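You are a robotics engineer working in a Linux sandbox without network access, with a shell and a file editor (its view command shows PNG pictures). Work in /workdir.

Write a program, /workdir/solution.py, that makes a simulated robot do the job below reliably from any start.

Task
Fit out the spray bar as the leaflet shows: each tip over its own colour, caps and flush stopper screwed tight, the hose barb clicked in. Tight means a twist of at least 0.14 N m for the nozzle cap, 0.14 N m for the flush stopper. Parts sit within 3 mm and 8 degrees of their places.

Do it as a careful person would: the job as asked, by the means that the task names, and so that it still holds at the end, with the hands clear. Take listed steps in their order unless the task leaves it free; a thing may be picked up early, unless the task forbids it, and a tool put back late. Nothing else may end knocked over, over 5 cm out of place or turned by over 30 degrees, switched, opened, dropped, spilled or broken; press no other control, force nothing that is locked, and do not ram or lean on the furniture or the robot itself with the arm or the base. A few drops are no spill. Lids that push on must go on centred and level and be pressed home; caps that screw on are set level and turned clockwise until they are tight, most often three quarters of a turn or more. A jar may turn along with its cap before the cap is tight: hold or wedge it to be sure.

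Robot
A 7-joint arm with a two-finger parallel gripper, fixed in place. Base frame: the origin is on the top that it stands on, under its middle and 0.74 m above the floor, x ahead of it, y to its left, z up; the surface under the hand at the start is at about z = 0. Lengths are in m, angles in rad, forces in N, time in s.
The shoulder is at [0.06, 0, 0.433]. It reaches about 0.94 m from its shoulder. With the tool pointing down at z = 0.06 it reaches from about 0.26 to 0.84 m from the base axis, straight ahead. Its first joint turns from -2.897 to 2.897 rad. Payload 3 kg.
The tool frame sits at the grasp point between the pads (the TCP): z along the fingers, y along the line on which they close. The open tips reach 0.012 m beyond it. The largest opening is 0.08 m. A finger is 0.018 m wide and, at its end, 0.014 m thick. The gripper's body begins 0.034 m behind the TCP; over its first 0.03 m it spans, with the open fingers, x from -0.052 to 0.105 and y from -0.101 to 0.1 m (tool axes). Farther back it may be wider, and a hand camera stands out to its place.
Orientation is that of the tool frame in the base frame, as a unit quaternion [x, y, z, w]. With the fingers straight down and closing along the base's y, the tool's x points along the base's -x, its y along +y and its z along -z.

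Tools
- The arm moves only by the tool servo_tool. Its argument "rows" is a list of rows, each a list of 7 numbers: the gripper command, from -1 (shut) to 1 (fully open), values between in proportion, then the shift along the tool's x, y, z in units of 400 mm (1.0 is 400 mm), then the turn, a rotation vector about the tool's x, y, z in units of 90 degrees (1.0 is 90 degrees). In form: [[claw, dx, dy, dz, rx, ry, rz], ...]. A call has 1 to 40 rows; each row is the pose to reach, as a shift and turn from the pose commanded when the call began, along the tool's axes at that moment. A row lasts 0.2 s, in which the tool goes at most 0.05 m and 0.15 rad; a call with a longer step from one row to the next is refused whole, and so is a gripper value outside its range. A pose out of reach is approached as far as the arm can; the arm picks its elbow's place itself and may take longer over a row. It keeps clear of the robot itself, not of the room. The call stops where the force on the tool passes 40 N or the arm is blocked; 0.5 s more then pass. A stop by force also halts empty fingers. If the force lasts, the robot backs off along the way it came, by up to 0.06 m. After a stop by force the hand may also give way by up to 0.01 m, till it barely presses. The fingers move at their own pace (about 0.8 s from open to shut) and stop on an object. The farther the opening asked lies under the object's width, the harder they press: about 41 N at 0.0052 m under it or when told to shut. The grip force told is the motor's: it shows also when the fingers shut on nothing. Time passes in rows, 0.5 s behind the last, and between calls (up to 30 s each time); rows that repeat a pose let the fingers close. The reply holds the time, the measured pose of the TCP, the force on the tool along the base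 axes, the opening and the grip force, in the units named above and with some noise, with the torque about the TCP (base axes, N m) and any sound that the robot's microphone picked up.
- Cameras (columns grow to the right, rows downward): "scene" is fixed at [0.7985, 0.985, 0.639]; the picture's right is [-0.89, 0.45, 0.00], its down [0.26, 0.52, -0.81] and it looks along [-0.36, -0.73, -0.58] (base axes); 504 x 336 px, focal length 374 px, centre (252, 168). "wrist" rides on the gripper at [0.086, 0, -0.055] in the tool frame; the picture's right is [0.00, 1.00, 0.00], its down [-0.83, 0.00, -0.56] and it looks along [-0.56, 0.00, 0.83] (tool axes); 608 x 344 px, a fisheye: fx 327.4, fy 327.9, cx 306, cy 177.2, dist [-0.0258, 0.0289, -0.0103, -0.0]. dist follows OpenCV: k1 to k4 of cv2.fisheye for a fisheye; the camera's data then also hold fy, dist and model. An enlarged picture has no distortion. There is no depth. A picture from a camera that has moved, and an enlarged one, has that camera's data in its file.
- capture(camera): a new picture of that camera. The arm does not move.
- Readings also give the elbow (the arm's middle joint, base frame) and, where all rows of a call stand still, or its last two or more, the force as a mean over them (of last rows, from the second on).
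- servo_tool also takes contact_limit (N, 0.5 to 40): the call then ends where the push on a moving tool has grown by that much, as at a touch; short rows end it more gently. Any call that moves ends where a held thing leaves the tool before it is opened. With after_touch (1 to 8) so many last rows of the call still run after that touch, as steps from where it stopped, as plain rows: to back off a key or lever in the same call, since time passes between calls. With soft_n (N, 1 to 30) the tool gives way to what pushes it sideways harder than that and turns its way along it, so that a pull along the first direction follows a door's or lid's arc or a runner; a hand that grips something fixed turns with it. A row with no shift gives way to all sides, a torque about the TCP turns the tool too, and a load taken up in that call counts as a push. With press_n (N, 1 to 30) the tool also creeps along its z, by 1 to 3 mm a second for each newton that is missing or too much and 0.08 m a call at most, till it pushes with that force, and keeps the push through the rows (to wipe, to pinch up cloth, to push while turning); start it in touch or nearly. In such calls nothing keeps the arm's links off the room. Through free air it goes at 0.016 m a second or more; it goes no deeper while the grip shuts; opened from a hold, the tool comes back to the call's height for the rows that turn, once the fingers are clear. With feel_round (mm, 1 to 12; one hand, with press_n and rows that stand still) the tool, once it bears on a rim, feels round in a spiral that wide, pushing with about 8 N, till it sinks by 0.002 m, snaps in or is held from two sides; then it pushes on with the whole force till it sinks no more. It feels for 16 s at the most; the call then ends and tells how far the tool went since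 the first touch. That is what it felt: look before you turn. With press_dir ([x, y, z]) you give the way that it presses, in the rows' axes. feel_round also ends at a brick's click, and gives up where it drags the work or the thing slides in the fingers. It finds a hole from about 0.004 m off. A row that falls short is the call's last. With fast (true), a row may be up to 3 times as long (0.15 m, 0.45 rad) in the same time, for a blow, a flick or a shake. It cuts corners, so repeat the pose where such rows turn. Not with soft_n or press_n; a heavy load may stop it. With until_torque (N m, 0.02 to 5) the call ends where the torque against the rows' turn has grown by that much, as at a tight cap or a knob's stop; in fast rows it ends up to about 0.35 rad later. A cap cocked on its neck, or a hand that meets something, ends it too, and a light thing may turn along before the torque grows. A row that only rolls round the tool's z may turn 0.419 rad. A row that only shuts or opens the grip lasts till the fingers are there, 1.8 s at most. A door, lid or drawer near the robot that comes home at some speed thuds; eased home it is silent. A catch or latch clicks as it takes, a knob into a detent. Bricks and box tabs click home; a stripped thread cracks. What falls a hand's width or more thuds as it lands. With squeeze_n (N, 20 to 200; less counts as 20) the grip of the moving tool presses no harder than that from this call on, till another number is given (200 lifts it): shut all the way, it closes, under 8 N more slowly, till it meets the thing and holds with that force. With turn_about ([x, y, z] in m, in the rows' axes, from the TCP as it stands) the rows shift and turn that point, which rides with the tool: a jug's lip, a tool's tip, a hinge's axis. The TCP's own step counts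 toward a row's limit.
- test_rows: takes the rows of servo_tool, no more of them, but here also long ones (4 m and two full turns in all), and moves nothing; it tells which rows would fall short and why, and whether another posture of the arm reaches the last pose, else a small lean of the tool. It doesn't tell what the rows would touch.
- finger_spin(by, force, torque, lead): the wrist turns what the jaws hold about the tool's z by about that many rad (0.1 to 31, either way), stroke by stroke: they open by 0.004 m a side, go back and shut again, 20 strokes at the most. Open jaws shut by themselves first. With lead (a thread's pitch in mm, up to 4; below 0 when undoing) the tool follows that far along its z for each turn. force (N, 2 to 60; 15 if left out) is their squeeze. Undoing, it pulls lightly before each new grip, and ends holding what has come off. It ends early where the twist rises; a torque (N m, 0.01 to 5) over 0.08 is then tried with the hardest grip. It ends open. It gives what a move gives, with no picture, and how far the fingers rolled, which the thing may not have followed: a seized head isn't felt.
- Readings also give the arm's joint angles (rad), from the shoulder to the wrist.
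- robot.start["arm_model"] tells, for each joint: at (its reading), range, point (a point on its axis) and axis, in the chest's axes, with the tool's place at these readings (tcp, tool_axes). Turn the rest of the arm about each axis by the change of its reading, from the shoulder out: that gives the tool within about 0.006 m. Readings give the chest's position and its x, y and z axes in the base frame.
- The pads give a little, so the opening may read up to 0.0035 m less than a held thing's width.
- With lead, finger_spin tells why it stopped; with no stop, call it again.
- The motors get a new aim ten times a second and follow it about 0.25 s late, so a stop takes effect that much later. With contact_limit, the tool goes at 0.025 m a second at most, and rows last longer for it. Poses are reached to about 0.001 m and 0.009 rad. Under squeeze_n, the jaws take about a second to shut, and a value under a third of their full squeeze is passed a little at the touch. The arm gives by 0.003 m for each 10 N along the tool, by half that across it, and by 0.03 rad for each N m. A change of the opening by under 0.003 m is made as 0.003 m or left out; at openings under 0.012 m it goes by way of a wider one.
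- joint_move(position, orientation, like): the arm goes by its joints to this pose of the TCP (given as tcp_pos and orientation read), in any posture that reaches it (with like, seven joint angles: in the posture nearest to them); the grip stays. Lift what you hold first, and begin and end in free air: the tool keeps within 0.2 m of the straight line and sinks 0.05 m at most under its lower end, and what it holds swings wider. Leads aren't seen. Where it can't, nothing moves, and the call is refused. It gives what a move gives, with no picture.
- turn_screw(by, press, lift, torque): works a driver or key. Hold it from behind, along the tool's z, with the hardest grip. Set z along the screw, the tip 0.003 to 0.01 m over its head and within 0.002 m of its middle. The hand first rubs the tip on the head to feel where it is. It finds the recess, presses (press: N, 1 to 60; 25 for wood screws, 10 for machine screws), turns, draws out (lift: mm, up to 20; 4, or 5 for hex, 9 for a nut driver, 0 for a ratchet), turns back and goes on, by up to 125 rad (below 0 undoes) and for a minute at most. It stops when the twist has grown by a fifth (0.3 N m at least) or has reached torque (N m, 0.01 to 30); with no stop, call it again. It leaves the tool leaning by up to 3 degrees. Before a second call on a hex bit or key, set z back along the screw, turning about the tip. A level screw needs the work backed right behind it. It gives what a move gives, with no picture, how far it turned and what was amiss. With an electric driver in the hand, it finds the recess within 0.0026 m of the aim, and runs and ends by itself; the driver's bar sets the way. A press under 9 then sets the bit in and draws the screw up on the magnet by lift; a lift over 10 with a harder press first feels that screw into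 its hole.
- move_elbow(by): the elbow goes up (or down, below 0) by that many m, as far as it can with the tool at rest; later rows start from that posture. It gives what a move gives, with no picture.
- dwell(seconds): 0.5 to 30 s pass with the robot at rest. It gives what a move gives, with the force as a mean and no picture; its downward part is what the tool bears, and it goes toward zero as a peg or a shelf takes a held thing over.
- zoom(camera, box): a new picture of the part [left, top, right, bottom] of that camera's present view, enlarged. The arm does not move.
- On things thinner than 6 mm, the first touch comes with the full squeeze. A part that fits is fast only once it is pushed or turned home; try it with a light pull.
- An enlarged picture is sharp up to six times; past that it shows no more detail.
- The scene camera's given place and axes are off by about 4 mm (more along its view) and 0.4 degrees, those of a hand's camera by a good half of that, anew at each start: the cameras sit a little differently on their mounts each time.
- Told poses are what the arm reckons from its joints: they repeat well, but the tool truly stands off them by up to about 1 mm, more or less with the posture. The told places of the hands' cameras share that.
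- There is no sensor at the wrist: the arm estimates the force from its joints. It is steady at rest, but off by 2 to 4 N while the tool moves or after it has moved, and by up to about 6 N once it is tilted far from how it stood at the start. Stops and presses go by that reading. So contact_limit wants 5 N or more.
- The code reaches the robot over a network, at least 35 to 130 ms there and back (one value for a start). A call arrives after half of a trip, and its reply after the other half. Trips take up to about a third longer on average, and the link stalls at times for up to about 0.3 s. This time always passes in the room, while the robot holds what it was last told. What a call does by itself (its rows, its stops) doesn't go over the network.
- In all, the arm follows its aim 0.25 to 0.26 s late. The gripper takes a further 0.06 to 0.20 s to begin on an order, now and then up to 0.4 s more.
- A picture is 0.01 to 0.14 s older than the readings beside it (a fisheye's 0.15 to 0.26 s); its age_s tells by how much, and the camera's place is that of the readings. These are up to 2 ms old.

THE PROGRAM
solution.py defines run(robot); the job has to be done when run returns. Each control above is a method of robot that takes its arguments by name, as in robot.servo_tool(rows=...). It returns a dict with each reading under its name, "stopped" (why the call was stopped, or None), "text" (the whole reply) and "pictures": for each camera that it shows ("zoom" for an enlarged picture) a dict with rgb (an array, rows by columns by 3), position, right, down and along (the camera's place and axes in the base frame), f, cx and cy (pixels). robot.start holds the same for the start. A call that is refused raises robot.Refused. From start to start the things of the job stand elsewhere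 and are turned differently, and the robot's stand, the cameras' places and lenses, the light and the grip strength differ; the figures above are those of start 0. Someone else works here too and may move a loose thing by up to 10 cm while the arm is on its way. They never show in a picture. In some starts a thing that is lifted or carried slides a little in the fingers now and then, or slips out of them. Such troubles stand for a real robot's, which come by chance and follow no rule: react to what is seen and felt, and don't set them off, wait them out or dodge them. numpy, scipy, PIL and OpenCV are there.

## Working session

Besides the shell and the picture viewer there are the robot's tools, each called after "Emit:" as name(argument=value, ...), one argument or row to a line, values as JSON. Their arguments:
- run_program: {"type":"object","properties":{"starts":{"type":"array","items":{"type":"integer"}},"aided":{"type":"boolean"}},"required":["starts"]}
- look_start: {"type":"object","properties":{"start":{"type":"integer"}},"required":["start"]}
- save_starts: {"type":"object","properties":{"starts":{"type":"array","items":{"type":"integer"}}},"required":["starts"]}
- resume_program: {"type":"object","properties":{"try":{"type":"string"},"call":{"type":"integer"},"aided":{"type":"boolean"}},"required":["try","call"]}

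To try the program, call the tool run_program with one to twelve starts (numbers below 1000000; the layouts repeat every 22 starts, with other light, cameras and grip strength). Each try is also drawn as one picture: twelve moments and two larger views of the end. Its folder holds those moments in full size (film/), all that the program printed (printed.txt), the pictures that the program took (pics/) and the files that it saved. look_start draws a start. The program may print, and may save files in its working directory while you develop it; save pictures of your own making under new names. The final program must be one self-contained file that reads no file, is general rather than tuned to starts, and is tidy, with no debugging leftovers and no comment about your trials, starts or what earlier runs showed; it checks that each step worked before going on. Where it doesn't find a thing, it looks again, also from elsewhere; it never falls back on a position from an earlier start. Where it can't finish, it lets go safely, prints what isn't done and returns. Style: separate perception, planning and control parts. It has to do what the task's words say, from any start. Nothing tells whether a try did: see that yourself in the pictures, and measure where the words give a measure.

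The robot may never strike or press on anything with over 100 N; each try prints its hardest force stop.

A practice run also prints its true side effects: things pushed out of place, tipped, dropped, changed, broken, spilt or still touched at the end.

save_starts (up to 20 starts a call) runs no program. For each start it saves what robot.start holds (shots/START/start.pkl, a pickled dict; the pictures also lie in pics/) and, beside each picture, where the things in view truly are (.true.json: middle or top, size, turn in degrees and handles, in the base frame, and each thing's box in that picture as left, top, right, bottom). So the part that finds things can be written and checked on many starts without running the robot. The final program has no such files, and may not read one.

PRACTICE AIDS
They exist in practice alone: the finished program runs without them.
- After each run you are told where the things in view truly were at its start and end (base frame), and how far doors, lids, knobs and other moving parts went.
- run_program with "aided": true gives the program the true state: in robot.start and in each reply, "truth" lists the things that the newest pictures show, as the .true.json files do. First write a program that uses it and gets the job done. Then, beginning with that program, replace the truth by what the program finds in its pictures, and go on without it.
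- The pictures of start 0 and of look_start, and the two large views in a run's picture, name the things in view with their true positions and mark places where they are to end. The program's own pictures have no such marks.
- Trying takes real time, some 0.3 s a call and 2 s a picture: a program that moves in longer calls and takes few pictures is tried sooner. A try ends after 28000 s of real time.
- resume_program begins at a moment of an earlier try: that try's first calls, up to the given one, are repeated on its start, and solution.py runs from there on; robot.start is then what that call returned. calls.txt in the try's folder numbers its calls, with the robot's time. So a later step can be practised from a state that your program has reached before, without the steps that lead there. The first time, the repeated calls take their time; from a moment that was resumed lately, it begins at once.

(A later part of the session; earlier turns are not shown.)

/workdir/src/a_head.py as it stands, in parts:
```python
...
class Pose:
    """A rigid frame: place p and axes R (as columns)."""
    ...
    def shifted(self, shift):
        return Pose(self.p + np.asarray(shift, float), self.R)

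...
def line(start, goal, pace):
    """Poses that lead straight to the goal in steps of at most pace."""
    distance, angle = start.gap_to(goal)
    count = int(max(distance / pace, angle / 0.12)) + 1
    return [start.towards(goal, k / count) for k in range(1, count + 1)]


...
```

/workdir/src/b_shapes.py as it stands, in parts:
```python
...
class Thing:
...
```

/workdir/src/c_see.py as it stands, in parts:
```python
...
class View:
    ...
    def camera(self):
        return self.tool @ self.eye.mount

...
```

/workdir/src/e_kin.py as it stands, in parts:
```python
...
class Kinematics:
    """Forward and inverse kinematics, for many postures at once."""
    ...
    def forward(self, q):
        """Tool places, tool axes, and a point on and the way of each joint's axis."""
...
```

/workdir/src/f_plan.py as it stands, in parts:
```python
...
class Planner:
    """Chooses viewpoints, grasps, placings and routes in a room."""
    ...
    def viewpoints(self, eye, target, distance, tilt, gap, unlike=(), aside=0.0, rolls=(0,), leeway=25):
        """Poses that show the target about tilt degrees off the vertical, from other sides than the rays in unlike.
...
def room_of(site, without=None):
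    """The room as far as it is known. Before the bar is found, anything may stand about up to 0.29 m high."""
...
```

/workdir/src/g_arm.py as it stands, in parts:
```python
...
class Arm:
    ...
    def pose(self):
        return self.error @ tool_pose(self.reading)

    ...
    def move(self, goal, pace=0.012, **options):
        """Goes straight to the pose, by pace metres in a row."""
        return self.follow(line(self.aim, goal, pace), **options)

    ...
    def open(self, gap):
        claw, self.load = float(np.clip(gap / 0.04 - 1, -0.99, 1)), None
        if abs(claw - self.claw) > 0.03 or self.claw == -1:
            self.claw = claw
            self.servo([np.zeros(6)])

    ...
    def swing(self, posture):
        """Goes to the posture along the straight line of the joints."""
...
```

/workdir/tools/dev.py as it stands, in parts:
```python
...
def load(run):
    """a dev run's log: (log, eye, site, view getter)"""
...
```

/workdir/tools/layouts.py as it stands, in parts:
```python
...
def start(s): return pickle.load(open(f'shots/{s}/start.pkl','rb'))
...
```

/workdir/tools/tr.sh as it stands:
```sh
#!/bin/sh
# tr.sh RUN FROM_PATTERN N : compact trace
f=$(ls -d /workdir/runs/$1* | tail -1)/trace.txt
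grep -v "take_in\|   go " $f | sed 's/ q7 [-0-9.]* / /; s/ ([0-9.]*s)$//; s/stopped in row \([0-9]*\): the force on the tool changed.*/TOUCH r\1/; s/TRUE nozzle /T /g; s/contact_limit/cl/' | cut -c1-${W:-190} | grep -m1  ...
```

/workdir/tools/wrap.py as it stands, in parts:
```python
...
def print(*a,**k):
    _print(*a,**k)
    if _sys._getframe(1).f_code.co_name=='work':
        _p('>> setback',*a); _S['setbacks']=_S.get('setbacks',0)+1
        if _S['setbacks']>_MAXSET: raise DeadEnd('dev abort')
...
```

```bash
cd /workdir && cat tools/wrap.py tools/dev.py; cat /tmp/a.py; ls runs | tail -30; head -20 runs/027_start123/calls.txt
```

```text
# ======================= development only: tracing
import pickle as _pk, functools as _ft
np.set_printoptions(precision=4, suppress=True, linewidth=200)
_LOG=[]; _T0=time.time(); _S={}; _TR=open('trace.txt','w')
def _p(*a):
    print(*a,file=_TR,flush=True)
def _d(x):
    if isinstance(x,Thing):
        return '<%s %s fl%.1f tilt%.0f yaw%.0f m%.2f>'%(x.kind.name,np.round(x.middle*1000,1),x.floor*1000,np.degrees(angle_between(x.pose.axis,UP)),np.degrees(heading(x.pose.R[:,0] if abs(x.pose.axis[2])>0.9 else x.pose.axis)),x.match)
    if isinstance(x,Way):
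        R=x.poses[-1].R; return '<way %s c%.1f pitch%.0f yaw%.0f n%d gap%.0f>'%(np.round(x.poses[-1].p*1000,1),x.cost,-np.degrees(np.arcsin(R[2,0])),np.degrees(heading(np.cross(R[:,1],UP))),len(x.poses),x.gap*1000)
    if isinstance(x,(Kind,Port)): return x.name
    if isinstance(x,Pose): return str(np.round(x.p*1000,1))
    if isinstance(x,View): return '<view %d>'%getattr(x,'n',-1)
    if isinstance(x,(float,np.floating)): return '%.4f'%x
    if isinstance(x,(list,tuple)): return '['+' '.join(map(_d,x[:3]))+']' if len(x)<6 else '[%d]'%len(x)
    return str(x)[:60] if isinstance(x,(int,str,bool,type(None),np.ndarray)) else type(x).__name__
def _wrap(owner,name,show=True):
    f=getattr(owner,name) if not isinstance(owner,dict) else owner[name]
    @_ft.wraps(f)
    def g(*a,**k):
        t=time.time(); args=' '.join(_d(x) for x in a[(0 if isinstance(owner,dict) else 1):])
        if show is None: _p('>>',name,args)
        try: r=f(*a,**k)
        except Exception as e:
            _p('  !',name,type(e).__name__,e); raise
        if show: _p('  ',name,args,'->',_d(r),'(%.1fs)'%(time.time()-t))
        return r
    owner.__setitem__(name,g) if isinstance(owner,dict) else setattr(owner,name,g)
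_KEYS=('clock','tcp_pos','orientation','wrist_force','moment','finger_gap','finger_force','joint angles','elbow','chest position','chest axes','joints allow','truth','mean force','stops so far')
class _Robot:
    def __init__(s,r): s.r=r; s.start=r.start; s.Refused=r.Refused; s.n=0; s.truth=r.start.get('truth')
    def __getattr__(s,name):
        def f(**k):
            s.n+=1; t=time.time()
            try: l=getattr(s.r,name)(**k)
            except s.Refused as e: _p('   #%d'%s.n,name,'REFUSED',e); raise
            if name=='test_rows':
                if 'every row' not in l['text']: _p('     #%d'%s.n,l['text'][:150])
                return l
            if name=='zoom': s.truth=l.get('truth'); return l
            x=[y[:110] for y in l['text'].split('\n') if not y.startswith(_KEYS)]
            if x: _S.setdefault('sounds',[]).append(x)
            _p('     #%d'%s.n,name[:5],len(k.get('rows',[])),{a:b for a,b in k.items() if a not in('rows','position','orientation','like')} or '','t%.0f'%l['clock'],np.round(np.array(l['tcp_pos'])*1000,1),'F',l['wrist_force'],'Mz',l['moment'][2],'gap',round(l['finger_gap']*1000,1),'q7',l['joint angles'][6],
               'qerr%.2f'%np.abs(np.array(k['like'])-l['joint angles']).max() if 'like' in k else '',x or '','(%.1fs)'%(time.time()-t))
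            return l
        return f
_pic=Scout.picture
def _picture(self,box):
    v=_pic(self,box); v.n=len(_LOG); _S['scout']=self
    _LOG.append(dict(jpg=cv2.imencode('.png',v.rgb)[1],f=v.f,c=v.centre,tool=(v.tool.p,v.tool.R),gap=v.gap,call=self.robot.n,truth=self.robot.truth,q=self.arm.posture,
        loose=[(t.kind.name,t.pose.p,t.pose.R,t.match) for t in self.site.loose],fitted=[(t.kind.name,t.pose.p,t.pose.R,t.match) for t in self.site.fitted]))
    tr=self.robot.truth or []
    c=v.on_level(v.frame/2,0.03); near=[t for t in tr if 'leaflet' not in t['name'] and np.linalg.norm(v.project(np.array(t['centre']))-v.frame/2)<130] if v.f>900 else []
    _p('     #%d'%self.robot.n,'view',v.n,*['TRUE %s %s tilt%s yaw%s z%s'%(t['name'],t['centre'],t['tilt'],t['yaw'],t.get('foot_top_z')) for t in near])
    return v
Scout.picture=_picture
_fih=fit_in_hand
def fit_in_hand(view,load):
    t=time.time(); r=_fih(view,load); _LOG[view.n]['load']=[(x.kind.name,x.pose.p,x.pose.R,x.match) for x in(load,r)]
    _p('   in hand',_d(Thing(r.kind,view.tool@r.pose,r.match)),'moved',np.round((r.middle-load.middle)*1000,1),np.round(np.degrees(rotvec_of(r.pose.R@load.pose.R.T)),1),'(%.1fs)'%(time.time()-t)); return r
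_fit=fit
def fit(views,thing,*a,**k):
    r=_fit(views,thing,*a,**k)
    if _sys._getframe(1).f_code.co_name in('pick','sits_right'): _p('   fit',_d(views),_d(r),'moved',np.round((r.middle-thing.middle)*1000,1))
    return r
import sys as _sys
_cal=calibrate
def calibrate(eye,kin,bar,S,M):
    mount,o,b,res=out=_cal(eye,kin,bar,S,M); m=eye.told.inverse()@mount; a=np.round(heading(b.pose.R[:,0])/(np.pi/4))*np.pi/4
    _p('   calib',len(S),len(M),'bar',np.round(b.pose.p@turn(a*UP)*1000,1),'%.2f'%np.degrees(heading(b.pose.R[:,0])),'mount',np.round(m.p*1000,1),np.round(rotvec_of(m.R)*1000,1),'joints',np.round(o*1000,1),'res %.2f %.2f'%(1000*np.sqrt(np.mean(res**2)),1000*res.max())); return out
for _n in('seal_state','sits_right','find_bar','find_leaflet','find_rack'): _wrap(globals(),_n)
for _n in('go','examine'): _wrap(Scout,_n)
_wrap(Site,'take_in'); _wrap(Arm,'feel_along')
for _n in('do','pick','put','lay_down','screw_down','press_home','drag','check_seat','check_seal','pat_down'): _wrap(Fitter,_n,None)
_wrap(Scout,'scan',None); _wrap(Fitter,'twist')
_ex=Scout.explore
def _explore(self):
    _ex(self)
    for t in self.site.loose: _p('   loose',_d(t),np.round(self.site.bar.pose.local(t.middle)[:2],3))
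Scout.explore=_explore
_MAXSET=5; _print=print
def print(*a,**k):
    _print(*a,**k)
    if _sys._getframe(1).f_code.co_name=='work':
        _p('>> setback',*a); _S['setbacks']=_S.get('setbacks',0)+1
        if _S['setbacks']>_MAXSET: raise DeadEnd('dev abort')
_run=run
def run(robot):
    try: _run(_Robot(robot))
    finally:
        sc=_S.get('scout'); print('real %.0f s'%(time.time()-_T0),'views',len(_LOG))
        if sc and sc.site.bar:
            P=lambda p:p and (p.p,p.R)
            _pk.dump(dict(views=_LOG,start=robot.start,mount=P(sc.eye.mount),table=sc.eye.table,bar=P(sc.site.bar.pose),joints=sc.arm.offsets,leaflet=P(sc.site.leaflet),racks=[P(sc.site.racks.get(k)) for k in RACKS]),open('log.pkl','wb'))
"""exec'd by the offline scripts: loads src and adds drawing helpers"""
import glob,pickle,sys,time
for _f in sorted(glob.glob('src/[a-z]_*.py')): exec(compile(open(_f).read(),_f,'exec'))
from tools.data import *
from tools.mont import mont
np.set_printoptions(precision=4,suppress=True,linewidth=170)
def view_of(l,eye): return View(l['pic'],tool_pose(l['arm']),l['arm']['finger_gap'],eye)
def bgr(v): return np.ascontiguousarray(v.rgb[...,::-1])
def draw_solids(im,v,solids,c=(0,255,0)):
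    for piece,pose in solids:
        cv2.polylines(im,[cv2.convexHull(np.round(np.clip(v.project(pose.apply(piece.points)),-1e4,1e4)*16).astype(np.int32))],True,c,1,cv2.LINE_AA,4)
    return im
def draw_thing(im,v,t,c=(0,255,0),others=()):
    _,px,_=outline(v,t,others)
    for p in px: cv2.circle(im,tuple(np.round(p*16).astype(int)),10,c,-1,cv2.LINE_AA,4)
    return im
def crop(im,c,h,out=None):
    o=out or 2*h; z=o/(2*h)
    return cv2.warpAffine(im,np.array([[z,0,o/2-z*c[0]],[0,z,o/2-z*c[1]]]),(o,o),flags=cv2.INTER_CUBIC)
def label(im,t,row=0): cv2.putText(im,t,(3,13+14*row),0,0.45,(0,255,255),1); return im
def tilt_of(p): return np.degrees(angle_between(p.axis,UP))
CAL=pickle.load(open('/workdir/tools/calib.pkl','rb'))
def setup(r):
    L=log(r); eye=Eye(L[-1]['start']); eye.learn_table([view_of(l,eye) for l in L if l['tag']=='over'])
    c=CAL[r]; eye.mount=Pose(c[0],c[1]); return L,eye,Bar(Pose(c[2],c[3]),dict(zip(NOZZLES,('yellow','purple','green'))))
def zoomed(v,P,half,out=600,gain=1.5):
    import copy; v=copy.copy(v); c=v.project(P); h=half*v.scale(P); z=out/(2*h)
    im=crop(np.clip(bgr(v)*gain,0,255).astype(np.uint8),c,h,out); v.centre=(v.centre-c)*z+out/2; v.f*=z; v.frame=np.array([out,out]); return im,v
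def start0():
    L=pickle.load(open('runs/007_start0/log.pkl','rb')); eye=Eye(pickle.load(open('shots/0/start.pkl','rb')))
    eye.learn_table([view_of(l,eye) for l in L[32:]])
    bar=Bar(Pose(np.array([0.435,0.2717,0]),turn(np.pi/4*UP)),{},{})
    P=dict(F=FLUSH,Y=NOZZLES[0],P=NOZZLES[1],G=NOZZLES[2],I=INLET)
    S=[find_bore(view_of(l,eye),bar,P[l['tag'][4]],0.006) for l in L if l['tag'].startswith('port')]
    S=[s for s in S if s and angle_between(s.view.camera.R@s.place,-UP)>0.3]
    bar,res=calibrate(eye,bar,S); return L,eye,bar,res
KN={'nozzle strainer':STRAINER,'rubber seal':SEAL,'nozzle cap':CAP,'hose barb':BARB,'flush stopper':STOPPER,**{p+' nozzle tip':k for p,k in TIPS.items()}}
LEAF={r:Pose(*x) for r,x in pickle.load(open('/workdir/tools/leaf.pkl','rb')).items()}
def true_things(r,L=None):
    """things from the truth; lying ones by the pictures"""
    L,eye,bar=setup(r); out=[]
    for t in L[-1]['truth']:
        if t['name'] not in KN: continue
        k=KN[t['name']]
        if t['tilt']==0 and not k.winged: out.append(Thing(k,Pose(np.array([*t['centre'][:2],t['foot_top_z'][0]]),np.eye(3)))); continue
        V=[view_of(l,eye) for l in L if l['tag'] in(t['name'],'survey')]; V=[v for v in V if v.holds(v.project(np.array(t['centre'])),15) and not v.cover(v.fingers,3)[tuple(v.project(np.array(t['centre'])).astype(int)[::-1])]]
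        V.sort(key=lambda v:-v.f); fl=0.005*(t['foot_top_z'][0]>0.003) if t['tilt']==0 else 0.005*(t['centre'][2]>0.0125)
        f=identify(V[:1],k,np.array([*t['centre'][:2],fl]),bar.solids,0.012)
        out.append(Thing(k,f.pose.shifted([0,0,fl-f.floor]),f.match))
    return out
KB={k.name:k for k in KINDS}
def load(run):
    """a dev run's log: (log, eye, site, view getter)"""
    r=sorted(glob.glob('runs/%s*'%run))[-1] if not run.startswith('runs') else run
    G=pickle.load(open(r+'/log.pkl','rb')); eye=Eye(G['start']); eye.table=G['table']; eye.mount=Pose(*G['mount']); site=Site()
    site.bar=Bar(Pose(*G['bar']),{}); site.leaflet=G['leaflet'] and Pose(*G['leaflet'])
    site.racks={k:Pose(site.bar.pose.apply(np.append(k.place,0)*MM),site.bar.pose.R) for k in RACKS}
    def V(n):
        l=G['views'][n]; site.loose,site.fitted=([Thing(KB[k],Pose(p,R),m) for k,p,R,m in l[x]] for x in('loose','fitted'))
        v=View(dict(rgb=cv2.imdecode(l['jpg'],1),f=l['f'],cx=l['c'][0],cy=l['c'][1]),Pose(*l['tool']),l['gap'],eye); v.n=n; v.truth=l['truth']
        v.loads=[Thing(KB[k],v.tool@Pose(p,R),m) for k,p,R,m in l.get('load',[])]
        return v
    return G,eye,site,V
def sheet(ims,cols,out='/tmp/m.png'):
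    ims=list(ims); ims+=[np.zeros_like(ims[0])]*(-len(ims)%cols); cv2.imwrite(out,np.vstack([np.hstack(ims[i:i+cols]) for i in range(0,len(ims),cols)]))
def draw_terms(im,w,v,t,others=(),span=0.6*MM):
    P,px,nr=outline(v,t,others); off,cl=find_edges(v,t.kind.paint,px,nr,max(span*v.scale(t.middle),2))
    for p,o,c,n in zip(w.project(P),off,cl,nr):
        good=c>0.5 and abs(o)/v.scale(t.middle)<0.4*MM
        cv2.circle(im,tuple(np.round(p*16).astype(int)),20,(0,255,0) if good else (0,255,255) if c>0.5 else (0,0,255),-1,cv2.LINE_AA,4)
    return im
def world(r,upto=14):
    """layout r with the first upto parts fitted: site, planner factory, kinematics"""
    L,eye,bar=setup(r); site=Site(); site.bar=bar; site.leaflet=LEAF[r]
    site.racks={k:Pose(bar.pose.apply(np.append(k.place,0)*MM),bar.pose.R) for k in RACKS}
    kin=Kinematics(L[-1]['start']); q=kin.inverse([Pose(bar.pose.p+0.25*UP,tool_axes(heading(bar.pose.p)+np.pi))])[0][0]
    steps=[(k,p) for ks in([STRAINER]*3,[SEAL]*3,[TIPS[c] for c in('yellow','purple','green')],[CAP]*3) for k,p in zip(ks,NOZZLES)]+[(BARB,INLET),(STOPPER,FLUSH)]
    site.fitted=[Thing(k,site.seat(k,p,True)) for k,p in steps[:upto]]; site.surveys=[view_of(l,eye) for l in L if l['tag']=='survey']
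    return site,lambda without=None:Planner(kin,room_of(site,without),q,[]),eye
RUNS=sorted(glob.glob('runs/01[34]_*'))
def recal(run):
    """an old run's log with the new calibration applied"""
    G,eye,site,V=load(run); S=[]; kin=Kinematics(G['start'])
    for n in range(5,min(26,len(G["views"]))):
        v=V(n)
        if G['views'][n]['loose']: break
        if v.f<1000: continue
        p=min(PORTS,key=lambda p:np.linalg.norm(v.project(site.bar.mouth(p))-v.frame/2)); s=find_bore(v,site.bar,p,3*MM)
        if s is not None: S.append(Sighting(p,v,G['views'][n]['q'],s))
    M=[m for v in [V(n) for n in range(8) if V(n).f<700] for m in find_pads(v)]
    eye.mount,off,site.bar,res=calibrate(eye,kin,site.bar,S,M)
    def W(n):
        v=V(n); e=kin.errors([G['views'][n]['q']],off)[0]; v.tool=e@v.tool; v.loads=[Thing(t.kind,e@t.pose,t.match) for t in v.loads]; return v
    return G,eye,site,W
exec(open('tools/dev.py').read())
import matplotlib; matplotlib.use('Agg'); import matplotlib.pyplot as plt
D=[]
for r in sorted(glob.glob('runs/02[57]_*')):
    G=pickle.load(open(r+'/log.pkl','rb')); C={int(l.split()[0]):(float(l.split()[1]),l.split()[3]) for l in open(r+'/calls.txt') if l[0].isdigit()}
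    kin=Kinematics(G['start'])
    for a,b in zip(G['views'],G['views'][1:]):
        calls=[C[k] for k in range(a['call']+1,b['call']) if k in C]
        if [c[1] for c in calls]==['joint_move']:
            D.append((np.abs(a['q']-b['q']).max(),np.linalg.norm(a['q']-b['q']),calls[0][0]-C[a['call']][0],int(r[-3:]),a['call'],np.hypot(*a['tool'][0][:2]),a['tool'][0][2]))
D=np.array(D); print(len(D)); pickle.dump(D,open('/tmp/D.pkl','wb'))
plt.figure(figsize=(10,6)); plt.scatter(D[:,0],D[:,2],c=D[:,5],s=8); plt.colorbar(); plt.grid(); plt.ylim(0,16); plt.savefig('/tmp/m.png')
023_start90
023_start91
023_start92
023_start93
024_start100
024_start105
025_start110
025_start111
025_start112
025_start113
025_start114
025_start115
025_start116
025_start117
025_start118
025_start119
025_start120
026_start110
027_start121
027_start122
027_start123
027_start124
027_start125
027_start126
027_start127
027_start128
027_start129
027_start130
027_start131
028_start123
1 1.4 s servo_tool
2 3.0 s servo_tool
3 7.9 s joint_move
4 8.3 s zoom
5 8.7 s zoom
6 15.2 s servo_tool
7 18.7 s joint_move
8 19.1 s zoom
9 21.1 s joint_move
10 21.5 s zoom
11 24.3 s joint_move
12 24.7 s zoom
13 28.5 s joint_move
14 28.9 s zoom
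15 31.6 s joint_move
16 32.0 s zoom
17 36.9 s joint_move
18 37.3 s zoom
19 40.2 s joint_move
20 42.7 s joint_move
```

```bash
cd /workdir && cat src/b_shapes.py
```

```text
# ---------------------------------------------------------------------------- shapes

class Piece:
    """A convex lump of one colour; corners are given in mm."""

    def __init__(self, corners, paint):
        hull = ConvexHull(np.asarray(corners, float) * MM)
        self.points = hull.points[hull.vertices]
        self.planes = np.unique(np.round(hull.equations, 6), axis=0)
        self.paint = paint

    def entry(self, origin, rays):
        """How far along each ray the piece begins; infinite where the ray misses it."""
        slope = rays @ self.planes[:, :3].T
        far = -(self.planes[:, :3] @ origin + self.planes[:, 3]) / np.where(slope == 0, 1e-12, slope)
        enter = np.where(slope < 0, far, 0).max(1)
        leave = np.where(slope >= 0, far, np.inf).min(1)
        return np.where(enter < leave, enter, np.inf)


def skin(piece, step):
    """Points all over a piece's surface, about a step apart."""
    dots = [piece.points]
    for triangle in piece.points[ConvexHull(piece.points).simplices]:
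        n = int(np.ceil(2 * np.linalg.norm(triangle - np.roll(triangle, 1, 0), axis=1).max() / step))
        dots.append(np.array([(i, j, n - i - j) for i in range(n + 1) for j in range(n + 1 - i)]) @ triangle / n)
    dots = np.vstack(dots)
    tree, wanted = cKDTree(dots), np.ones(len(dots), bool)
    for k, dot in enumerate(dots):
        if wanted[k]:
            wanted[[near for near in tree.query_ball_point(dot, 0.8 * step) if near > k and near >= len(piece.points)]] = False
    return dots[wanted]


def ring(radius, height, count=40):
    angle = np.arange(count) * 2 * np.pi / count
    return np.stack([radius * np.cos(angle), radius * np.sin(angle), np.full(count, height)], 1)


def lathe(paint, *profile):
    return Piece(np.vstack([ring(radius, height) for radius, height in profile]), paint)


def corners(x, y, z):
    return np.array([[a, b, c] for a in x for b in y for c in z], float)


def slab(paint, x, y, z, rounding):
    inner = corners(*[(low + rounding, high - rounding) for low, high in (x, y, z)])
    ball = rounding * unit([p for p in corners(*[(-1, 0, 1)] * 3) if p.any()])
    return Piece((inner[:, None] + ball).reshape(-1, 3), paint)


@dataclass(frozen=True)
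class Hold:
    """Where the pads may take a part to fit it (mm, along its axis from its lower end)."""
    span: tuple              # the stretch that the pads touch
    width: float
    lowest: float            # the fingers stay above this place
    across: tuple = None     # the line on which the pads close and its leeway (degrees); None: any


@dataclass(frozen=True, eq=False)
class Kind:
    """A sort of part. Its frame lies in its lower end, with z along its axis."""
    name: str
    paint: str
    pieces: tuple
    rests: tuple             # tilt and spin (degrees) in which it lies still
    holds: tuple
    heights: tuple           # of its lower end over the table (mm): where the port begins to guide it, set on, home
    winged: bool = False

    @cached_property
    def points(self):
        return np.vstack([piece.points for piece in self.pieces])

    @cached_property
    def skin(self):
        return np.vstack([skin(piece, 1.5 * MM) for piece in self.pieces])

    @cached_property
    def centre(self):
        return UP * self.points[:, 2].max() / 2

    @cached_property
    def size(self):
        return float(np.linalg.norm(self.points - self.centre, axis=1).max())

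    def rest_axes(self, rest):
        tilt, spin = np.radians(rest)
        return turn([tilt, 0, 0]) @ turn(spin * UP)

    def resting(self, place, R):
        """The pose with these axes whose middle is over the place and whose lowest point is level with it."""
        middle = R @ self.centre
        return Pose(np.asarray(place) - [middle[0], middle[1], (self.points @ R[2]).min()], R)


def tip_kind(paint):
    return Kind(f"{paint} tip", paint,
                (lathe(paint, (8.5, 0), (8.5, 2.2)), lathe(paint, (6.2, 2.2), (6.2, 13.8), (5.1, 15)),
                 lathe(None, (3.2, 14.9), (3.2, 15.1))),
                ((0, 0), (101, 0), (180, 0)), (Hold((7, 13.8), 12.4, lowest=5.5),), (85, 82, 82))


STRAINER = Kind("strainer", "blue",
                (lathe("blue", (3.9, 0), (5.6, 1.7), (5.6, 3.2)), lathe(None, (5.75, 3.2), (5.75, 22.2)),
                 lathe("blue", (8.45, 22.2), (8.45, 25.1)), lathe("blue", (4, 25.1), (4, 32), (3.2, 33)),
                 lathe(None, (2.8, 32.9), (2.8, 33.1))),
                ((0, 0), (82, 0)), (Hold((26, 32), 8, lowest=25.8), Hold((22.2, 25.1), 17, lowest=20)), (70, 54, 54))
SEAL = Kind("seal", "black", (lathe("black", (8.5, 0), (8.5, 2.9)),), ((0, 0),), (Hold((0, 2.9), 17, lowest=-1.9),), (85.8, 79, 79))
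TIPS = {paint: tip_kind(paint) for paint in ("yellow", "purple", "green", "orange")}
CAP = Kind("cap", "red",
           (lathe("red", (14.9, 0), (14.9, 19.2), (14.1, 20)), slab("red", (-21.8, 21.8), (-2.5, 2.5), (3, 19), 1.2)),
           ((0, 0), (180, 0), (90, 37), (90, 0), (90, -37)),
           (Hold((7, 19), 30, lowest=6, across=(90, 40)), Hold((7, 18), 43.6, lowest=6, across=(0, 16))), (74.5, 72, 68), winged=True)
BARB = Kind("hose barb", "white",
            (lathe("white", (4, 0), (5, 1), (5, 14)), lathe("white", (8.5, 13.8), (9, 14.3), (9, 23.2), (8.1, 24)),
             lathe("white", (4.3, 24), (4.3, 29)),
             *(lathe("white", (5.4, z), (4.25, z + 17 / 3)) for z in 29 + 17 / 3 * np.arange(3))),
            ((90, 0), (0, 0)), (Hold((14.5, 23), 18, lowest=9), Hold((29, 41), 10.5, lowest=25)), (58.5, 49, 48))
STOPPER = Kind("flush stopper", "brass",
               (lathe("brass", (5, 0), (5.85, 0.9), (5.85, 9)), lathe("brass", (10, 9), (10, 13)),
                slab("brass", (-15, 15), (-3, 3), (13, 28), 2)),
               ((114, 0), (0, 0)), (Hold((15, 26), 30, lowest=8, across=(0, 0)),), (61, 59, 53), winged=True)
KINDS = (STRAINER, SEAL, *TIPS.values(), CAP, BARB, STOPPER)

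# How the upright hand takes a part to drive it home (mm): the TCP's height over its lower end, and the opening.
UPRIGHT_HOLDS = {CAP: (18, 56), STOPPER: (27, 44), BARB: (38, 26)}
PITCH = 2 * MM


@dataclass(eq=False)
class Thing:
    kind: Kind
    pose: Pose
    match: float = 1.0       # how well the pictures bore it out, from 0 to 1

    @property
    def middle(self):
        return self.pose.apply(self.kind.centre)

    @property
    def floor(self):
        return float(self.pose.apply(self.kind.points)[:, 2].min())

    @property
    def standing(self):
        return self.pose.axis[2] > 0.9

    @property
    def perched(self):
        """Whether it sits on a peg or a port, with free air round its lower end."""
        return self.floor > 0.009

    @property
    def solids(self):
        return [(piece, self.pose) for piece in self.kind.pieces]


@dataclass(frozen=True)
class Port:
    """An opening on top of the bar (mm): its place along the bar, its rim's height, its bore."""
    name: str
    along: float
    top: float
    bore: float


NOZZLES = (Port("first nozzle", -90, 76, 6), Port("middle nozzle", 0, 76, 6), Port("third nozzle", 90, 76, 6))
FLUSH, INLET = Port("FLUSH", -168, 62, 6.1), Port("IN", 168, 62, 5)
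PORTS = (FLUSH, *NOZZLES, INLET)
CHAMFER = 0.6
KNOB = np.array([0, 31.5, 32.5]) * MM


def rod(axis, middle, radius, ends):
    """A round lump that lies along one of the frame's axes."""
    points = np.vstack([ring(radius * 1.02, end, 12) @ turn(np.pi / 12 * UP) for end in ends])
    return Piece(np.roll(points, axis + 1, axis=1) + middle, None)


def block(x, y, z):
    return Piece(corners(x, y, z), None)


# The bar's frame lies on the table under the middle nozzle, x towards IN, y towards the knobs.
BAR = ([rod(0, (0, 0, 32.5), 11, (-195, 195))]
       + [rod(0, (0, 0, 32.5), 12.5, ends) for ends in ((-203, -190), (190, 203))]
       + [block((p.along - 14, p.along + 14), (-16, 16), (16.5, 52)) for p in NOZZLES]
       + [block((p.along - 13, p.along + 13), (-15.5, 15.5), (17.5, 49)) for p in (FLUSH, INLET)]
       + [rod(2, (p.along, 0, 0), 11.5, (48, p.top)) for p in PORTS]
       + [rod(1, (p.along, 0, 32.5), radius, ends) for p in NOZZLES for radius, ends in ((7.5, (15, 26)), (12.5, (25, 38)))]
       + [block((x - 9, x + 9), (-17.5, 17.5), (0, 49)) for x in (-130, 130)]
       + [block((x - 9, x + 9), (-36, 36), (0, 6)) for x in (-130, 130)])

PLATE = 5 * MM
SHOULDER = 15.2 * MM         # of the pegs that the seals lie on


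@dataclass(frozen=True)
class Rack:
    """A plate with pegs and sockets, screwed to the table square to the bar (mm, in the bar's axes)."""
    place: tuple
    size: tuple
    studs: tuple             # x, y, radius and height of each, from the plate's middle

    @cached_property
    def pieces(self):
        """The plate is drawn a little low, since the fingers may go right down to it."""
        return (block(*((-side / 2, side / 2) for side in self.size), (0, PLATE / MM - 1.3)),
                *(rod(2, (x, y, 0), radius, (PLATE / MM, top)) for x, y, radius, top in self.studs))


RACKS = (Rack((320, -10), (140, 110), tuple((x, *stud) for x in (-50, 0, 50) for stud in ((31, 5.5, 15), (31, 3.6, 20), (-30, 9.1, 16)))),
         Rack((-334.5, -49.5), (175, 49), tuple((x, 0, *stud) for x in (-67.5, -22.5, 22.5, 67.5) for stud in ((5.8, 11), (3.6, 16)))),
         Rack((0, -115), (102, 46), ((-26, 0, 9.2, 13), (26, 0, 8.4, 19))))

# The leaflet's frame lies under the middle of its lower edge, y towards the reader.
LEAFLET_WIDTH, LEAFLET_SLOPE = 0.42, np.array([0, -0.187, 0.265])
LEAFLET = Piece(np.vstack([corners((-212, 212), (2, -195), (0,)), corners((-212, 212), (-185, -195), (267,))]), None)

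# What stands behind the leaflet is not looked at, so the arm stays out of there. In the bar's frame.
BEYOND = (block((-900, 900), (-900, -360), (0, 200)), block((-900, 900), (-900, -560), (0, 1200)))

# One finger in the tool's axes, from its pad's face outwards.
FINGER = Piece(np.vstack([corners((-9.2, 9.2), (0, 14), (10, -5)), corners((-6.5, 6.5), (0, 13.5), (12.5,)),
                          corners((-10.5, 10.5), (3, 26.5), (-24, -40))]), None)
# Three straight edges of a finger's dark pad, by their ends: at the tip, on the outside and at the rear.
PAD_EDGES = np.array([[(7.08, 2.5, 11.11), (7.08, 7, 11.11)], [(8.75, 9.45, 6), (8.75, 9.45, -3.5)], [(-8.92, 6, -5.22), (-8.92, 1.5, -5.22)]]) * MM
HAND = (block((-20, 20), (-102, 101), (-60, -34)), block((-31, 31), (-102, 101), (-108, -60)),
        block((-52, -29), (-17, 17), (-81, -45)),
        Piece([(x, y, z) for x, z in ((96, -47), (109, -67), (72, -63), (85, -83), (30, -86), (30, -98)) for y in (-13, 13)], None))


def fingers(tool, gap):
    return [(FINGER, tool @ Pose(R @ [0, gap / 2, 0], R)) for R in (np.eye(3), np.diag([-1.0, -1.0, 1.0]))]


# The robot's stand in the base frame, and the berth that the hand has to give its body.
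STAND = [(piece, Pose(np.zeros(3), np.eye(3))) for piece in (
    block((-200, 157), (-137, 227), (64, 107)), rod(2, (0, 0, 0), 125, (0, 240)),
    rod(2, (60, 0, 0), 70, (240, 500)), rod(2, (-150, 170, 0), 40, (100, 1200)))]
BERTH = (rod(2, (60, 0, 0), 98, (100, 500)), Pose(np.zeros(3), np.eye(3)))
```

```bash
cd /workdir && export PYTHONPATH=$PYTHONPATH:. && cat > /tmp/a.py <<'E'
exec(open('tools/dev.py').read())
D=[]
for r in sorted(glob.glob('runs/02[57]_*')):
    G=pickle.load(open(r+'/log.pkl','rb')); C={int(l.split()[0]):(float(l.split()[1]),l.split()[3]) for l in open(r+'/calls.txt') if l[0].isdigit()}
    kin=Kinematics(G['start'])
    for a,b in zip(G['views'],G['views'][1:]):
        calls=[C[k] for k in range(a['call']+1,b['call']) if k in C]
        if [c[1] for c in calls]==['joint_move']:
            p,R=kin.forward(np.linspace(a['q'],b['q'],30))[:2]
            L=np.linalg.norm(np.diff(p,axis=0),axis=1).sum()
            D.append((np.abs(a['q']-b['q']).max(),np.linalg.norm(a['q']-b['q']),calls[0][0]-C[a['call']][0],int(r[-3:]),a['call'],np.hypot(*a['tool'][0][:2]),a['tool'][0][2],L,*a['q'],*b['q']))
D=np.array(D); print(len(D)); pickle.dump(D,open('/tmp/D.pkl','wb'))
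im=np.full((700,1000,3),255,np.uint8)
for d in D: cv2.circle(im,(int(d[0]*180),int(690-d[2]*50)),2,(200,0,0),-1)
for t in range(14): cv2.line(im,(0,690-50*t),(10,690-50*t),(0,0,0)); cv2.putText(im,str(t),(12,694-50*t),0,0.4,(0,0,0))
for t in range(6): cv2.putText(im,str(t),(180*t,698),0,0.4,(0,0,0))
cv2.imwrite('/tmp/m.png',im)
E
python /tmp/a.py; ls runs/028_start123; W=220 tools/tr.sh 027_start123 "stop" 10
```

```text
899
calls.txt
film
film.png
printed.txt
solution.py
   loose <flush stopper [ 425.6 -177.     6.2] fl-2.5 tilt114 yaw161 m0.78> [0.025 0.038]
   loose <strainer [ 438.9 -336.2   19.1] fl2.5 tilt0 yaw-1 m0.69> [ 0.039 -0.121]
   loose <strainer [ 861.3 -213.2   16. ] fl-0.6 tilt0 yaw2 m0.73> [0.461 0.002]
   loose <strainer [ 489.  -151.7   16.7] fl0.2 tilt0 yaw-2 m0.67> [0.089 0.063]
   loose <seal [ 770.6 -194.6   11.2] fl9.8 tilt0 yaw-0 m0.88> [0.37 0.02]
   loose <seal [ 719.9 -194.5   12.4] fl10.9 tilt0 yaw1 m0.89> [0.32  0.021]
   loose <seal [ 669.6 -194.3   12. ] fl10.6 tilt0 yaw1 m0.89> [0.269 0.021]
   loose <yellow tip [ 334.9 -250.7    7.3] fl-0.3 tilt0 yaw-3 m0.87> [-0.065 -0.036]
   loose <purple tip [ 296.8 -133.8    7.9] fl0.4 tilt0 yaw0 m0.60> [-0.103  0.081]
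   loose <orange tip [  85.3 -264.7    8.6] fl1.0 tilt0 yaw-3 m0.82> [-0.315 -0.05 ]
   loose <cap [ 289.5 -352.9    8.8] fl-1.2 tilt0 yaw138 m0.92> [-0.111 -0.138]
```

View /tmp/m.png

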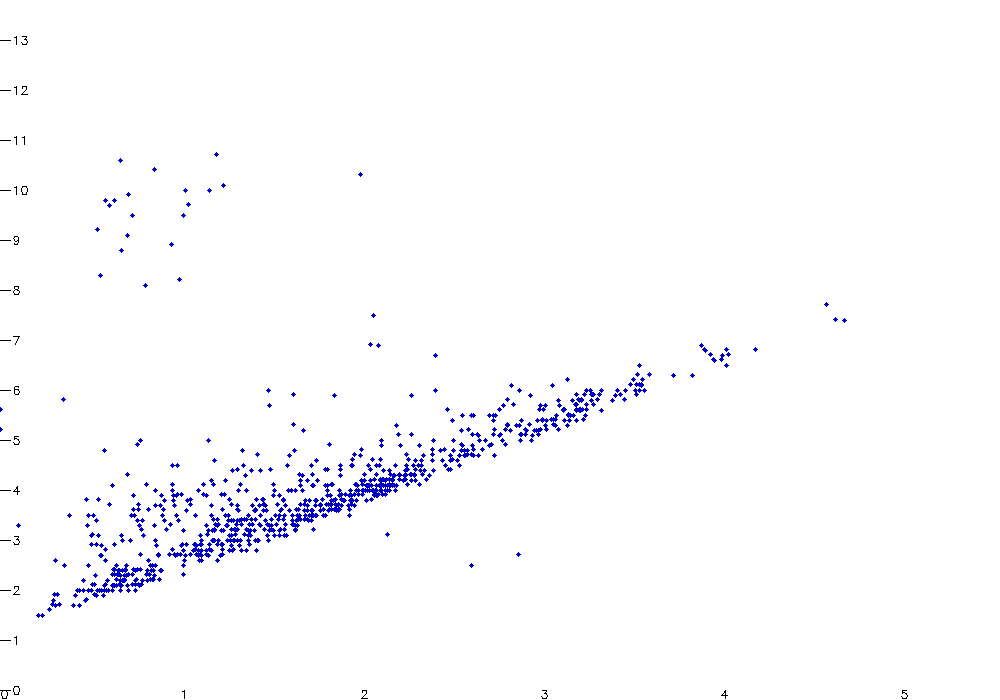

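```bash
cd /workdir && export PYTHONPATH=$PYTHONPATH:. && grep -n "stopped on the way" runs/027_start123/trace.txt | head -3; n=$(grep -n "stopped on the way" runs/027_start123/trace.txt | head -1 | cut -d: -f1); sed -n "$((n-8)),$((n+6))p" runs/027_start123/trace.txt | cut -c1-260; cat runs/028_start123/printed.txt | cut -c1-300 | head -30; tail -30 runs/028_start123/solution.py | head -40
```

```text
358:  ! go Setback stopped on the way: the force on the tool passed its limit at 52 N (the readings are from after the stop); the commanded pose is now the measured one
359:  ! examine Setback stopped on the way: the force on the tool passed its limit at 52 N (the readings are from after the stop); the commanded pose is now the measured one
360:  ! do Setback stopped on the way: the force on the tool passed its limit at 52 N (the readings are from after the stop); the commanded pose is now the measured one
     #182 view 62 TRUE nozzle strainer [0.31, -0.215, 0.071] tilt0 yaw156.0 z[0.054, 0.087] TRUE rubber seal [0.31, -0.216, 0.081] tilt0 yaw-151.0 z[0.079, 0.082] TRUE yellow nozzle tip [0.31, -0.215, 0.09] tilt0 yaw-154.0 z[0.082, 0.097]
   fit [<view 62>] <yellow tip [ 310.  -214.9   89.3] fl81.7 tilt0 yaw29 m1.00> moved [-0.2  0.2  0.1]
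   sits_right <view 62> <yellow tip [ 310.3 -215.1   89.2] fl81.6 tilt0 yaw30 m1.00> Site -> <yellow tip [ 310.3 -215.1   89.2] fl81.6 tilt0 yaw29 m1.00> (0.0s)
>> do purple tip middle nozzle
     #183 joint 0  t347 [ 296.3 -136.9   93.9] F [0.7, -1.2, 0.8] Mz -0.11 gap 19.4 q7 -0.091 qerr0.00  (2.1s)
   go [30] -> <way [ 296.8 -137.    94.4] c0.2 pitch-9 yaw-100 n1 gap19> (2.1s)
     #184 view 63
     #185 joint 0  t351 [ 309.8 -196.   107. ] F [-0.3, -1.1, 0.4] Mz -0.01 gap 20.1 q7 0.162 qerr0.98 ['stopped: the force on the tool passed its limit at 52 N (the readings are from after the stop); the commanded '] (3.8s)
  ! go Setback stopped on the way: the force on the tool passed its limit at 52 N (the readings are from after the stop); the commanded pose is now the measured one
  ! examine Setback stopped on the way: the force on the tool passed its limit at 52 N (the readings are from after the stop); the commanded pose is now the measured one
  ! do Setback stopped on the way: the force on the tool passed its limit at 52 N (the readings are from after the stop); the commanded pose is now the measured one
>> setback purple tip, middle nozzle: stopped on the way: the force on the tool passed its limit at 52 N (the readings are from after the stop); the commanded pose is now the measured one
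>> do purple tip middle nozzle
     #186 servo 1  t353 [ 309.9 -196.   107.1] F [-0.4, -0.9, 0.4] Mz -0.02 gap 79.9 q7 0.154   (1.3s)
     #187 joint 0  t354 [ 309.3 -195.2  157.3] F [-0.7, -1.4, -0.8] Mz -0.02 gap 79.9 q7 0.014 qerr0.01  (0.8s)
clock: 351.3
tcp_pos: [0.3101, -0.196, 0.1069]
orientation: [0.184, 0.979, -0.018, -0.082]
wrist_force: [-0.3, -1.1, 0.4]
moment: [0.26, -0.07, -0.01]
finger_gap: 0.0201
finger_force: 0.1
joint angles: [-0.606, 0.318, -0.11, 2.806, -0.504, 0.166, 0.162]
elbow: [0.2001, -0.1082, 0.7079]
chest position: [-0.0001, -0.0, 0.433]
chest axes: [[1.0, 0.0, 0.0], [0.0, 1.0, 0.0], [0.0, 0.0, 1.0]]
stops so far: 1, the hardest at 52 N
stopped: the force on the tool passed its limit at 52 N (the readings are from after the stop); the commanded pose is now the measured one
def run(robot):
    print(robot.start["text"])
```

```bash
cd /workdir && grep -h "joint " runs/02[57]_*/trace.txt | grep -o "qerr[0-9.]*" | sort | uniq -c | sort -k2 | tail -30; grep -h "joint_move REFUSED" runs/02[57]_*/trace.txt | cut -c1-200 | sed 's/#[0-9]*//' | sort | uniq -c | sort -rn | head
```

```text
    486 qerr0.02
    299 qerr0.03
    216 qerr0.04
    159 qerr0.05
    104 qerr0.06
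     42 qerr0.07
     31 qerr0.08
     20 qerr0.09
     15 qerr0.10
      8 qerr0.11
     10 qerr0.12
      7 qerr0.13
      4 qerr0.14
      6 qerr0.15
      3 qerr0.16
      3 qerr0.17
      3 qerr0.18
      6 qerr0.19
      4 qerr0.20
      2 qerr0.22
      1 qerr0.23
      1 qerr0.25
      2 qerr0.26
      1 qerr0.29
      1 qerr0.30
      1 qerr0.31
      1 qerr0.35
      1 qerr0.40
      2 qerr0.47
      1 qerr0.98
     16     joint_move REFUSED it found no way there; nothing moved
```

```bash
cd /workdir && export PYTHONPATH=$PYTHONPATH:. && cat > /tmp/b.py <<'E'
exec(open('tools/dev.py').read())
G,eye,site,V=load('027_start123'); v=V(63); kin=Kinematics(G['start']); q0=G['views'][63]['q']
print(kin.low,kin.high)
pl=Planner(kin,room_of(site),q0,[])
t=Thing(TIPS['purple'],Pose(np.array([.2968,-.1338,0]),np.eye(3)))
print(q0)
for w in pl.viewpoints(eye,t.middle,0.17,25,0.0194,[t.middle-v.camera.p])[:3]: print(w.posture,w.poses[0].p)
w=pl.viewpoints(eye,t.middle,0.17,25,0.0194,[t.middle-v.camera.p])[0]
qs=np.linspace(q0,w.posture,13); p=kin.forward(qs)[0]
for a,b in zip(qs,p): print(a,b)
print('stop',[-0.606, 0.318, -0.11, 2.806, -0.504, 0.166, 0.162])
E
python /tmp/b.py; sed -n 180,190p runs/027_start123/calls.txt
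```

```text
[-2.8623 -1.7279 -2.8623  0.1047 -2.8623 -0.576  -3.6477] [2.8623 1.7279 2.8623 3.0369 2.8623 3.1241 2.0769]
[-0.367  0.372  0.038  2.787  1.503  0.143 -0.091]
[-0.6571  0.3706 -0.041   2.7889 -1.4919  0.1439  0.0996] [ 0.2989 -0.1314  0.094 ]
[-0.6394  0.3637 -0.0557  2.8177 -1.2256  0.1262  0.1868] [ 0.2995 -0.1323  0.094 ]
[-1.7245  0.5896  0.7679  2.8005 -2.2175  0.4273 -1.2858] [ 0.2941 -0.1322  0.094 ]
[-0.367  0.372  0.038  2.787  1.503  0.143 -0.091] [ 0.2958 -0.137   0.0939]
[-0.3912  0.3719  0.0314  2.7872  1.2534  0.1431 -0.0751] [ 0.3053 -0.1473  0.0938]
[-0.4153  0.3718  0.0248  2.7873  1.0039  0.1431 -0.0592] [ 0.3147 -0.1546  0.0938]
[-0.4395  0.3716  0.0182  2.7875  0.7543  0.1432 -0.0433] [ 0.3233 -0.1591  0.0938]
[-0.4637  0.3715  0.0117  2.7876  0.5047  0.1433 -0.0275] [ 0.3306 -0.161   0.0937]
[-0.4879  0.3714  0.0051  2.7878  0.2551  0.1434 -0.0116] [ 0.336  -0.1605  0.0938]
[-0.512   0.3713 -0.0015  2.788   0.0056  0.1434  0.0043] [ 0.3391 -0.158   0.0938]
[-0.5362  0.3712 -0.0081  2.7881 -0.244   0.1435  0.0202] [ 0.3396 -0.1541  0.0938]
[-0.5604  0.371  -0.0147  2.7883 -0.4936  0.1436  0.0361] [ 0.3372 -0.1491  0.0938]
[-0.5845  0.3709 -0.0213  2.7884 -0.7432  0.1437  0.052 ] [ 0.3319 -0.1438  0.0938]
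[-0.6087  0.3708 -0.0279  2.7886 -0.9927  0.1437  0.0679] [ 0.3236 -0.1387  0.0938]
[-0.6329  0.3707 -0.0345  2.7888 -1.2423  0.1438  0.0837] [ 0.3125 -0.1344  0.0939]
[-0.6571  0.3706 -0.041   2.7889 -1.4919  0.1439  0.0996] [ 0.2989 -0.1314  0.094 ]
stop [-0.606, 0.318, -0.11, 2.806, -0.504, 0.166, 0.162]
180 341.8 s servo_tool
181 343.4 s servo_tool
182 343.8 s zoom
183 346.8 s joint_move
184 347.2 s zoom
185 351.3 s joint_move
186 353.0 s servo_tool
187 354.2 s joint_move
188 356.1 s joint_move
189 356.5 s zoom
190 360.4 s joint_move
```

```bash
cd /workdir && export PYTHONPATH=$PYTHONPATH:. && cat tools/build.sh && cat > /tmp/x.py <<'E'

def run(robot):
    arm=Arm(robot); q0=arm.posture; print(q0, robot.start['clock'])
    q1=np.array([-0.6571,0.3706,-0.041,2.7889,-1.4919,0.1439,0.0996])
    def go(q,tag):
        t=arm.reading['clock']; a=arm.posture; r=arm.swing(np.array(q)); print(tag,'dt %.2f'%(arm.reading['clock']-t),'dq %.2f'%np.abs(q-a).max(),np.round(arm.posture,3),arm.reading['tcp_pos'],str(r)[:50])
    up=np.array([0,-0.15,0,-0.3,0,0.15,0])
    arm.move(arm.pose.shifted(0.002*UP))
    for s in np.linspace(0,1,5)[1:]: go(q0+s*(q1-q0),'quarter')
    for s in (0.5,0): go(q0+s*(q1-q0),'half')
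    go(q0+up,'up'); go(q1+up,'high'); go(q0+up,'high back'); go(q0,'down')
    go(q1,'whole')
E
cat src/[a-z]_*.py /tmp/x.py > solution.py
```

```text
#!/bin/sh
# build.sh [dev [extra.py]] : writes solution.py
cd /workdir
if [ "$1" = dev ]; then cat src/[a-z]_*.py tools/wrap.py $2 > solution.py; else cat src/[a-z]_*.py > solution.py; fi
python3 -c "exec(compile(open('solution.py').read().replace(\"open('trace.txt','w')\",'None'),'solution.py','exec'))"
```

Emit:
resume_program(
  try="027_start123",
  call=184,
)

```text
start 123: the program ran to its end; ended at 376 s after 12 calls; force stops 2, the hardest at 61 N; side effects: none; picture: runs/029_start123/film.png
truly, at the start (base frame, m): nozzle strainer middle [0.862, -0.213, 0.017], turned 60.0 degrees; rubber seal middle [0.77, -0.195, 0.017], turned -180.0 degrees; green nozzle tip middle [0.216, -0.178, 0.008], turned 91.0 degrees; nozzle strainer middle [0.489, -0.153, 0.017], turned -69.0 degrees; rubber seal middle [0.72, -0.195, 0.017], turned -180.0 degrees; purple nozzle tip middle [0.298, -0.134, 0.008], turned -54.0 degrees; nozzle strainer middle [0.442, -0.337, 0.022], turned -104.0 degrees; rubber seal middle [0.67, -0.195, 0.017], turned -180.0 degrees; yellow nozzle tip middle [0.336, -0.251, 0.008], turned 176.0 degrees; nozzle cap middle [0.208, -0.296, 0.01], turned -61.0 degrees; nozzle cap middle [0.29, -0.353, 0.01], turned -42.0 degrees; nozzle cap middle [0.16, -0.39, 0.01], turned -60.0 degrees; hose barb middle [0.289, -0.264, 0.009], turned -91.0 degrees; flush stopper middle [0.425, -0.176, 0.008], turned -107.0 degrees
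truly, at the end (base frame, m): nozzle strainer middle [0.309, -0.215, 0.071], turned 157.0 degrees; green nozzle tip middle [0.216, -0.178, 0.008], turned 91.0 degrees; rubber seal middle [0.4, -0.215, 0.081], turned 104.0 degrees; purple nozzle tip middle [0.298, -0.134, 0.008], turned -54.0 degrees; nozzle strainer middle [0.4, -0.215, 0.071], turned -117.0 degrees; rubber seal middle [0.31, -0.215, 0.081], turned -150.0 degrees; yellow nozzle tip middle [0.309, -0.214, 0.09], turned -153.0 degrees; nozzle cap middle [0.208, -0.296, 0.01], turned -61.0 degrees; nozzle cap middle [0.29, -0.353, 0.01], turned -42.0 degrees; nozzle cap middle [0.16, -0.39, 0.01], turned -60.0 degrees; hose barb middle [0.289, -0.264, 0.009], turned -91.0 degrees; flush stopper middle [0.425, -0.176, 0.008], turned -107.0 degrees; orange nozzle tip middle [0.087, -0.265, 0.019], turned 180.0 degrees; leaflet middle [0.5, -0.546, 0.133], turned -179.0 degrees
[-0.367  0.372  0.038  2.787  1.499  0.143 -0.089] 347.2
quarter dt 2.30 dq 0.73 [ 0.134  0.442 -0.492  2.714  1.559  0.408  1.023] [0.3232, -0.1589, 0.0938] None
quarter dt 1.70 dq 1.56 [-0.309  0.386 -0.094  2.723  0.949  0.257  0.932] [0.3385, -0.1578, 0.0938] None
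quarter dt 1.80 dq 1.69 [-0.546  0.36   0.066  2.798  0.175  0.19   1.011] [0.3323, -0.1441, 0.0939] None
quarter dt 1.90 dq 1.67 [-0.597  0.34  -0.023  2.869 -0.623  0.145  1.059] [0.2988, -0.132, 0.0941] None
half dt 2.90 dq 1.05 [-0.309  0.384 -0.093  2.723  0.937  0.257  0.944] [0.339, -0.1575, 0.0938] None
half dt 2.20 dq 1.03 [-0.62   0.407  0.188  2.662  1.925  0.136  0.749] [0.3252, -0.1606, 0.0942] the force on the tool passed its limit at 61 N (th
up dt 2.00 dq 0.84 [-1.272  0.401  0.922  2.395  2.094  0.066  0.885] [0.5084, -0.1775, 0.2064] None
high dt 4.40 dq 3.59 [ 0.115  0.283 -0.752  2.573 -0.503  0.152  1.014] [0.4426, -0.2919, 0.2066] None
high back dt 4.40 dq 2.00 [-1.272  0.401  0.922  2.395  2.107  0.066  0.876] [0.5081, -0.177, 0.2065] None
down dt 1.90 dq 0.96 [-0.744  0.419  0.291  2.676  2.288  0.077  0.73 ] [0.2956, -0.1373, 0.0937] None
whole dt 2.00 dq 3.78 [-0.714  0.396  0.237  2.745  1.693  0.091  0.855] [0.2845, -0.1637, 0.0923] the force on the tool passed its limit at 56 N (th
```

```bash
cd /workdir && export PYTHONPATH=$PYTHONPATH:. && python - <<'E'
import pickle
G=pickle.load(open('runs/027_start123/log.pkl','rb')); print(G['start']['arm_model'], G['start']['orientation'])
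E
sed -i 's/    arm=Arm(robot); q0/    arm=Arm(robot); arm.kinematics.tool=Pose(arm.kinematics.tool.p,np.array(robot.start["arm_model"]["tool_axes"]).T); print(arm.kinematics.forward(arm.posture)[:2],arm.pose.p,arm.pose.R); q0/' /tmp/x.py; cat src/[a-z]_*.py /tmp/x.py > solution.py
```

```text
{'at': [0.32132, -0.23457, -0.67789, 2.59321, -0.21642, 0.74438, -0.18256], 'range': [[-2.86234, 2.86234], [-1.72788, 1.72788], [-2.86234, 2.86234], [0.10472, 3.03687], [-2.86234, 2.86234], [-0.57596, 3.12414], [-3.64774, 2.07694]], 'point': [[0.06, 0.0, 0.0], [0.06, 0.0, 0.0], [-0.0097, -0.0232, 0.3074], [0.0659, -0.0526, 0.3223], [0.3768, -0.1279, 0.0944], [0.3768, -0.1279, 0.0944], [0.4633, -0.1438, -0.0126]], 'axis': [[0.0, 0.0, 1.0], [-0.3158, 0.9488, 0.0], [-0.2206, -0.0734, 0.9726], [0.3327, 0.9317, 0.1458], [0.6662, -0.1228, -0.7356], [0.1817, 0.9834, 0.0004], [-0.0002, 0.0004, -1.0]], 'slides': [False, False, False, False, False, False, False], 'tcp': [0.4633, -0.1438, -0.1126], 'tool_axes': [[-1.0, 0.0002, 0.0002], [0.0002, 1.0, 0.0004], [-0.0002, 0.0004, -1.0]]} [0.0, 1.0, 0.0, 0.0]
```

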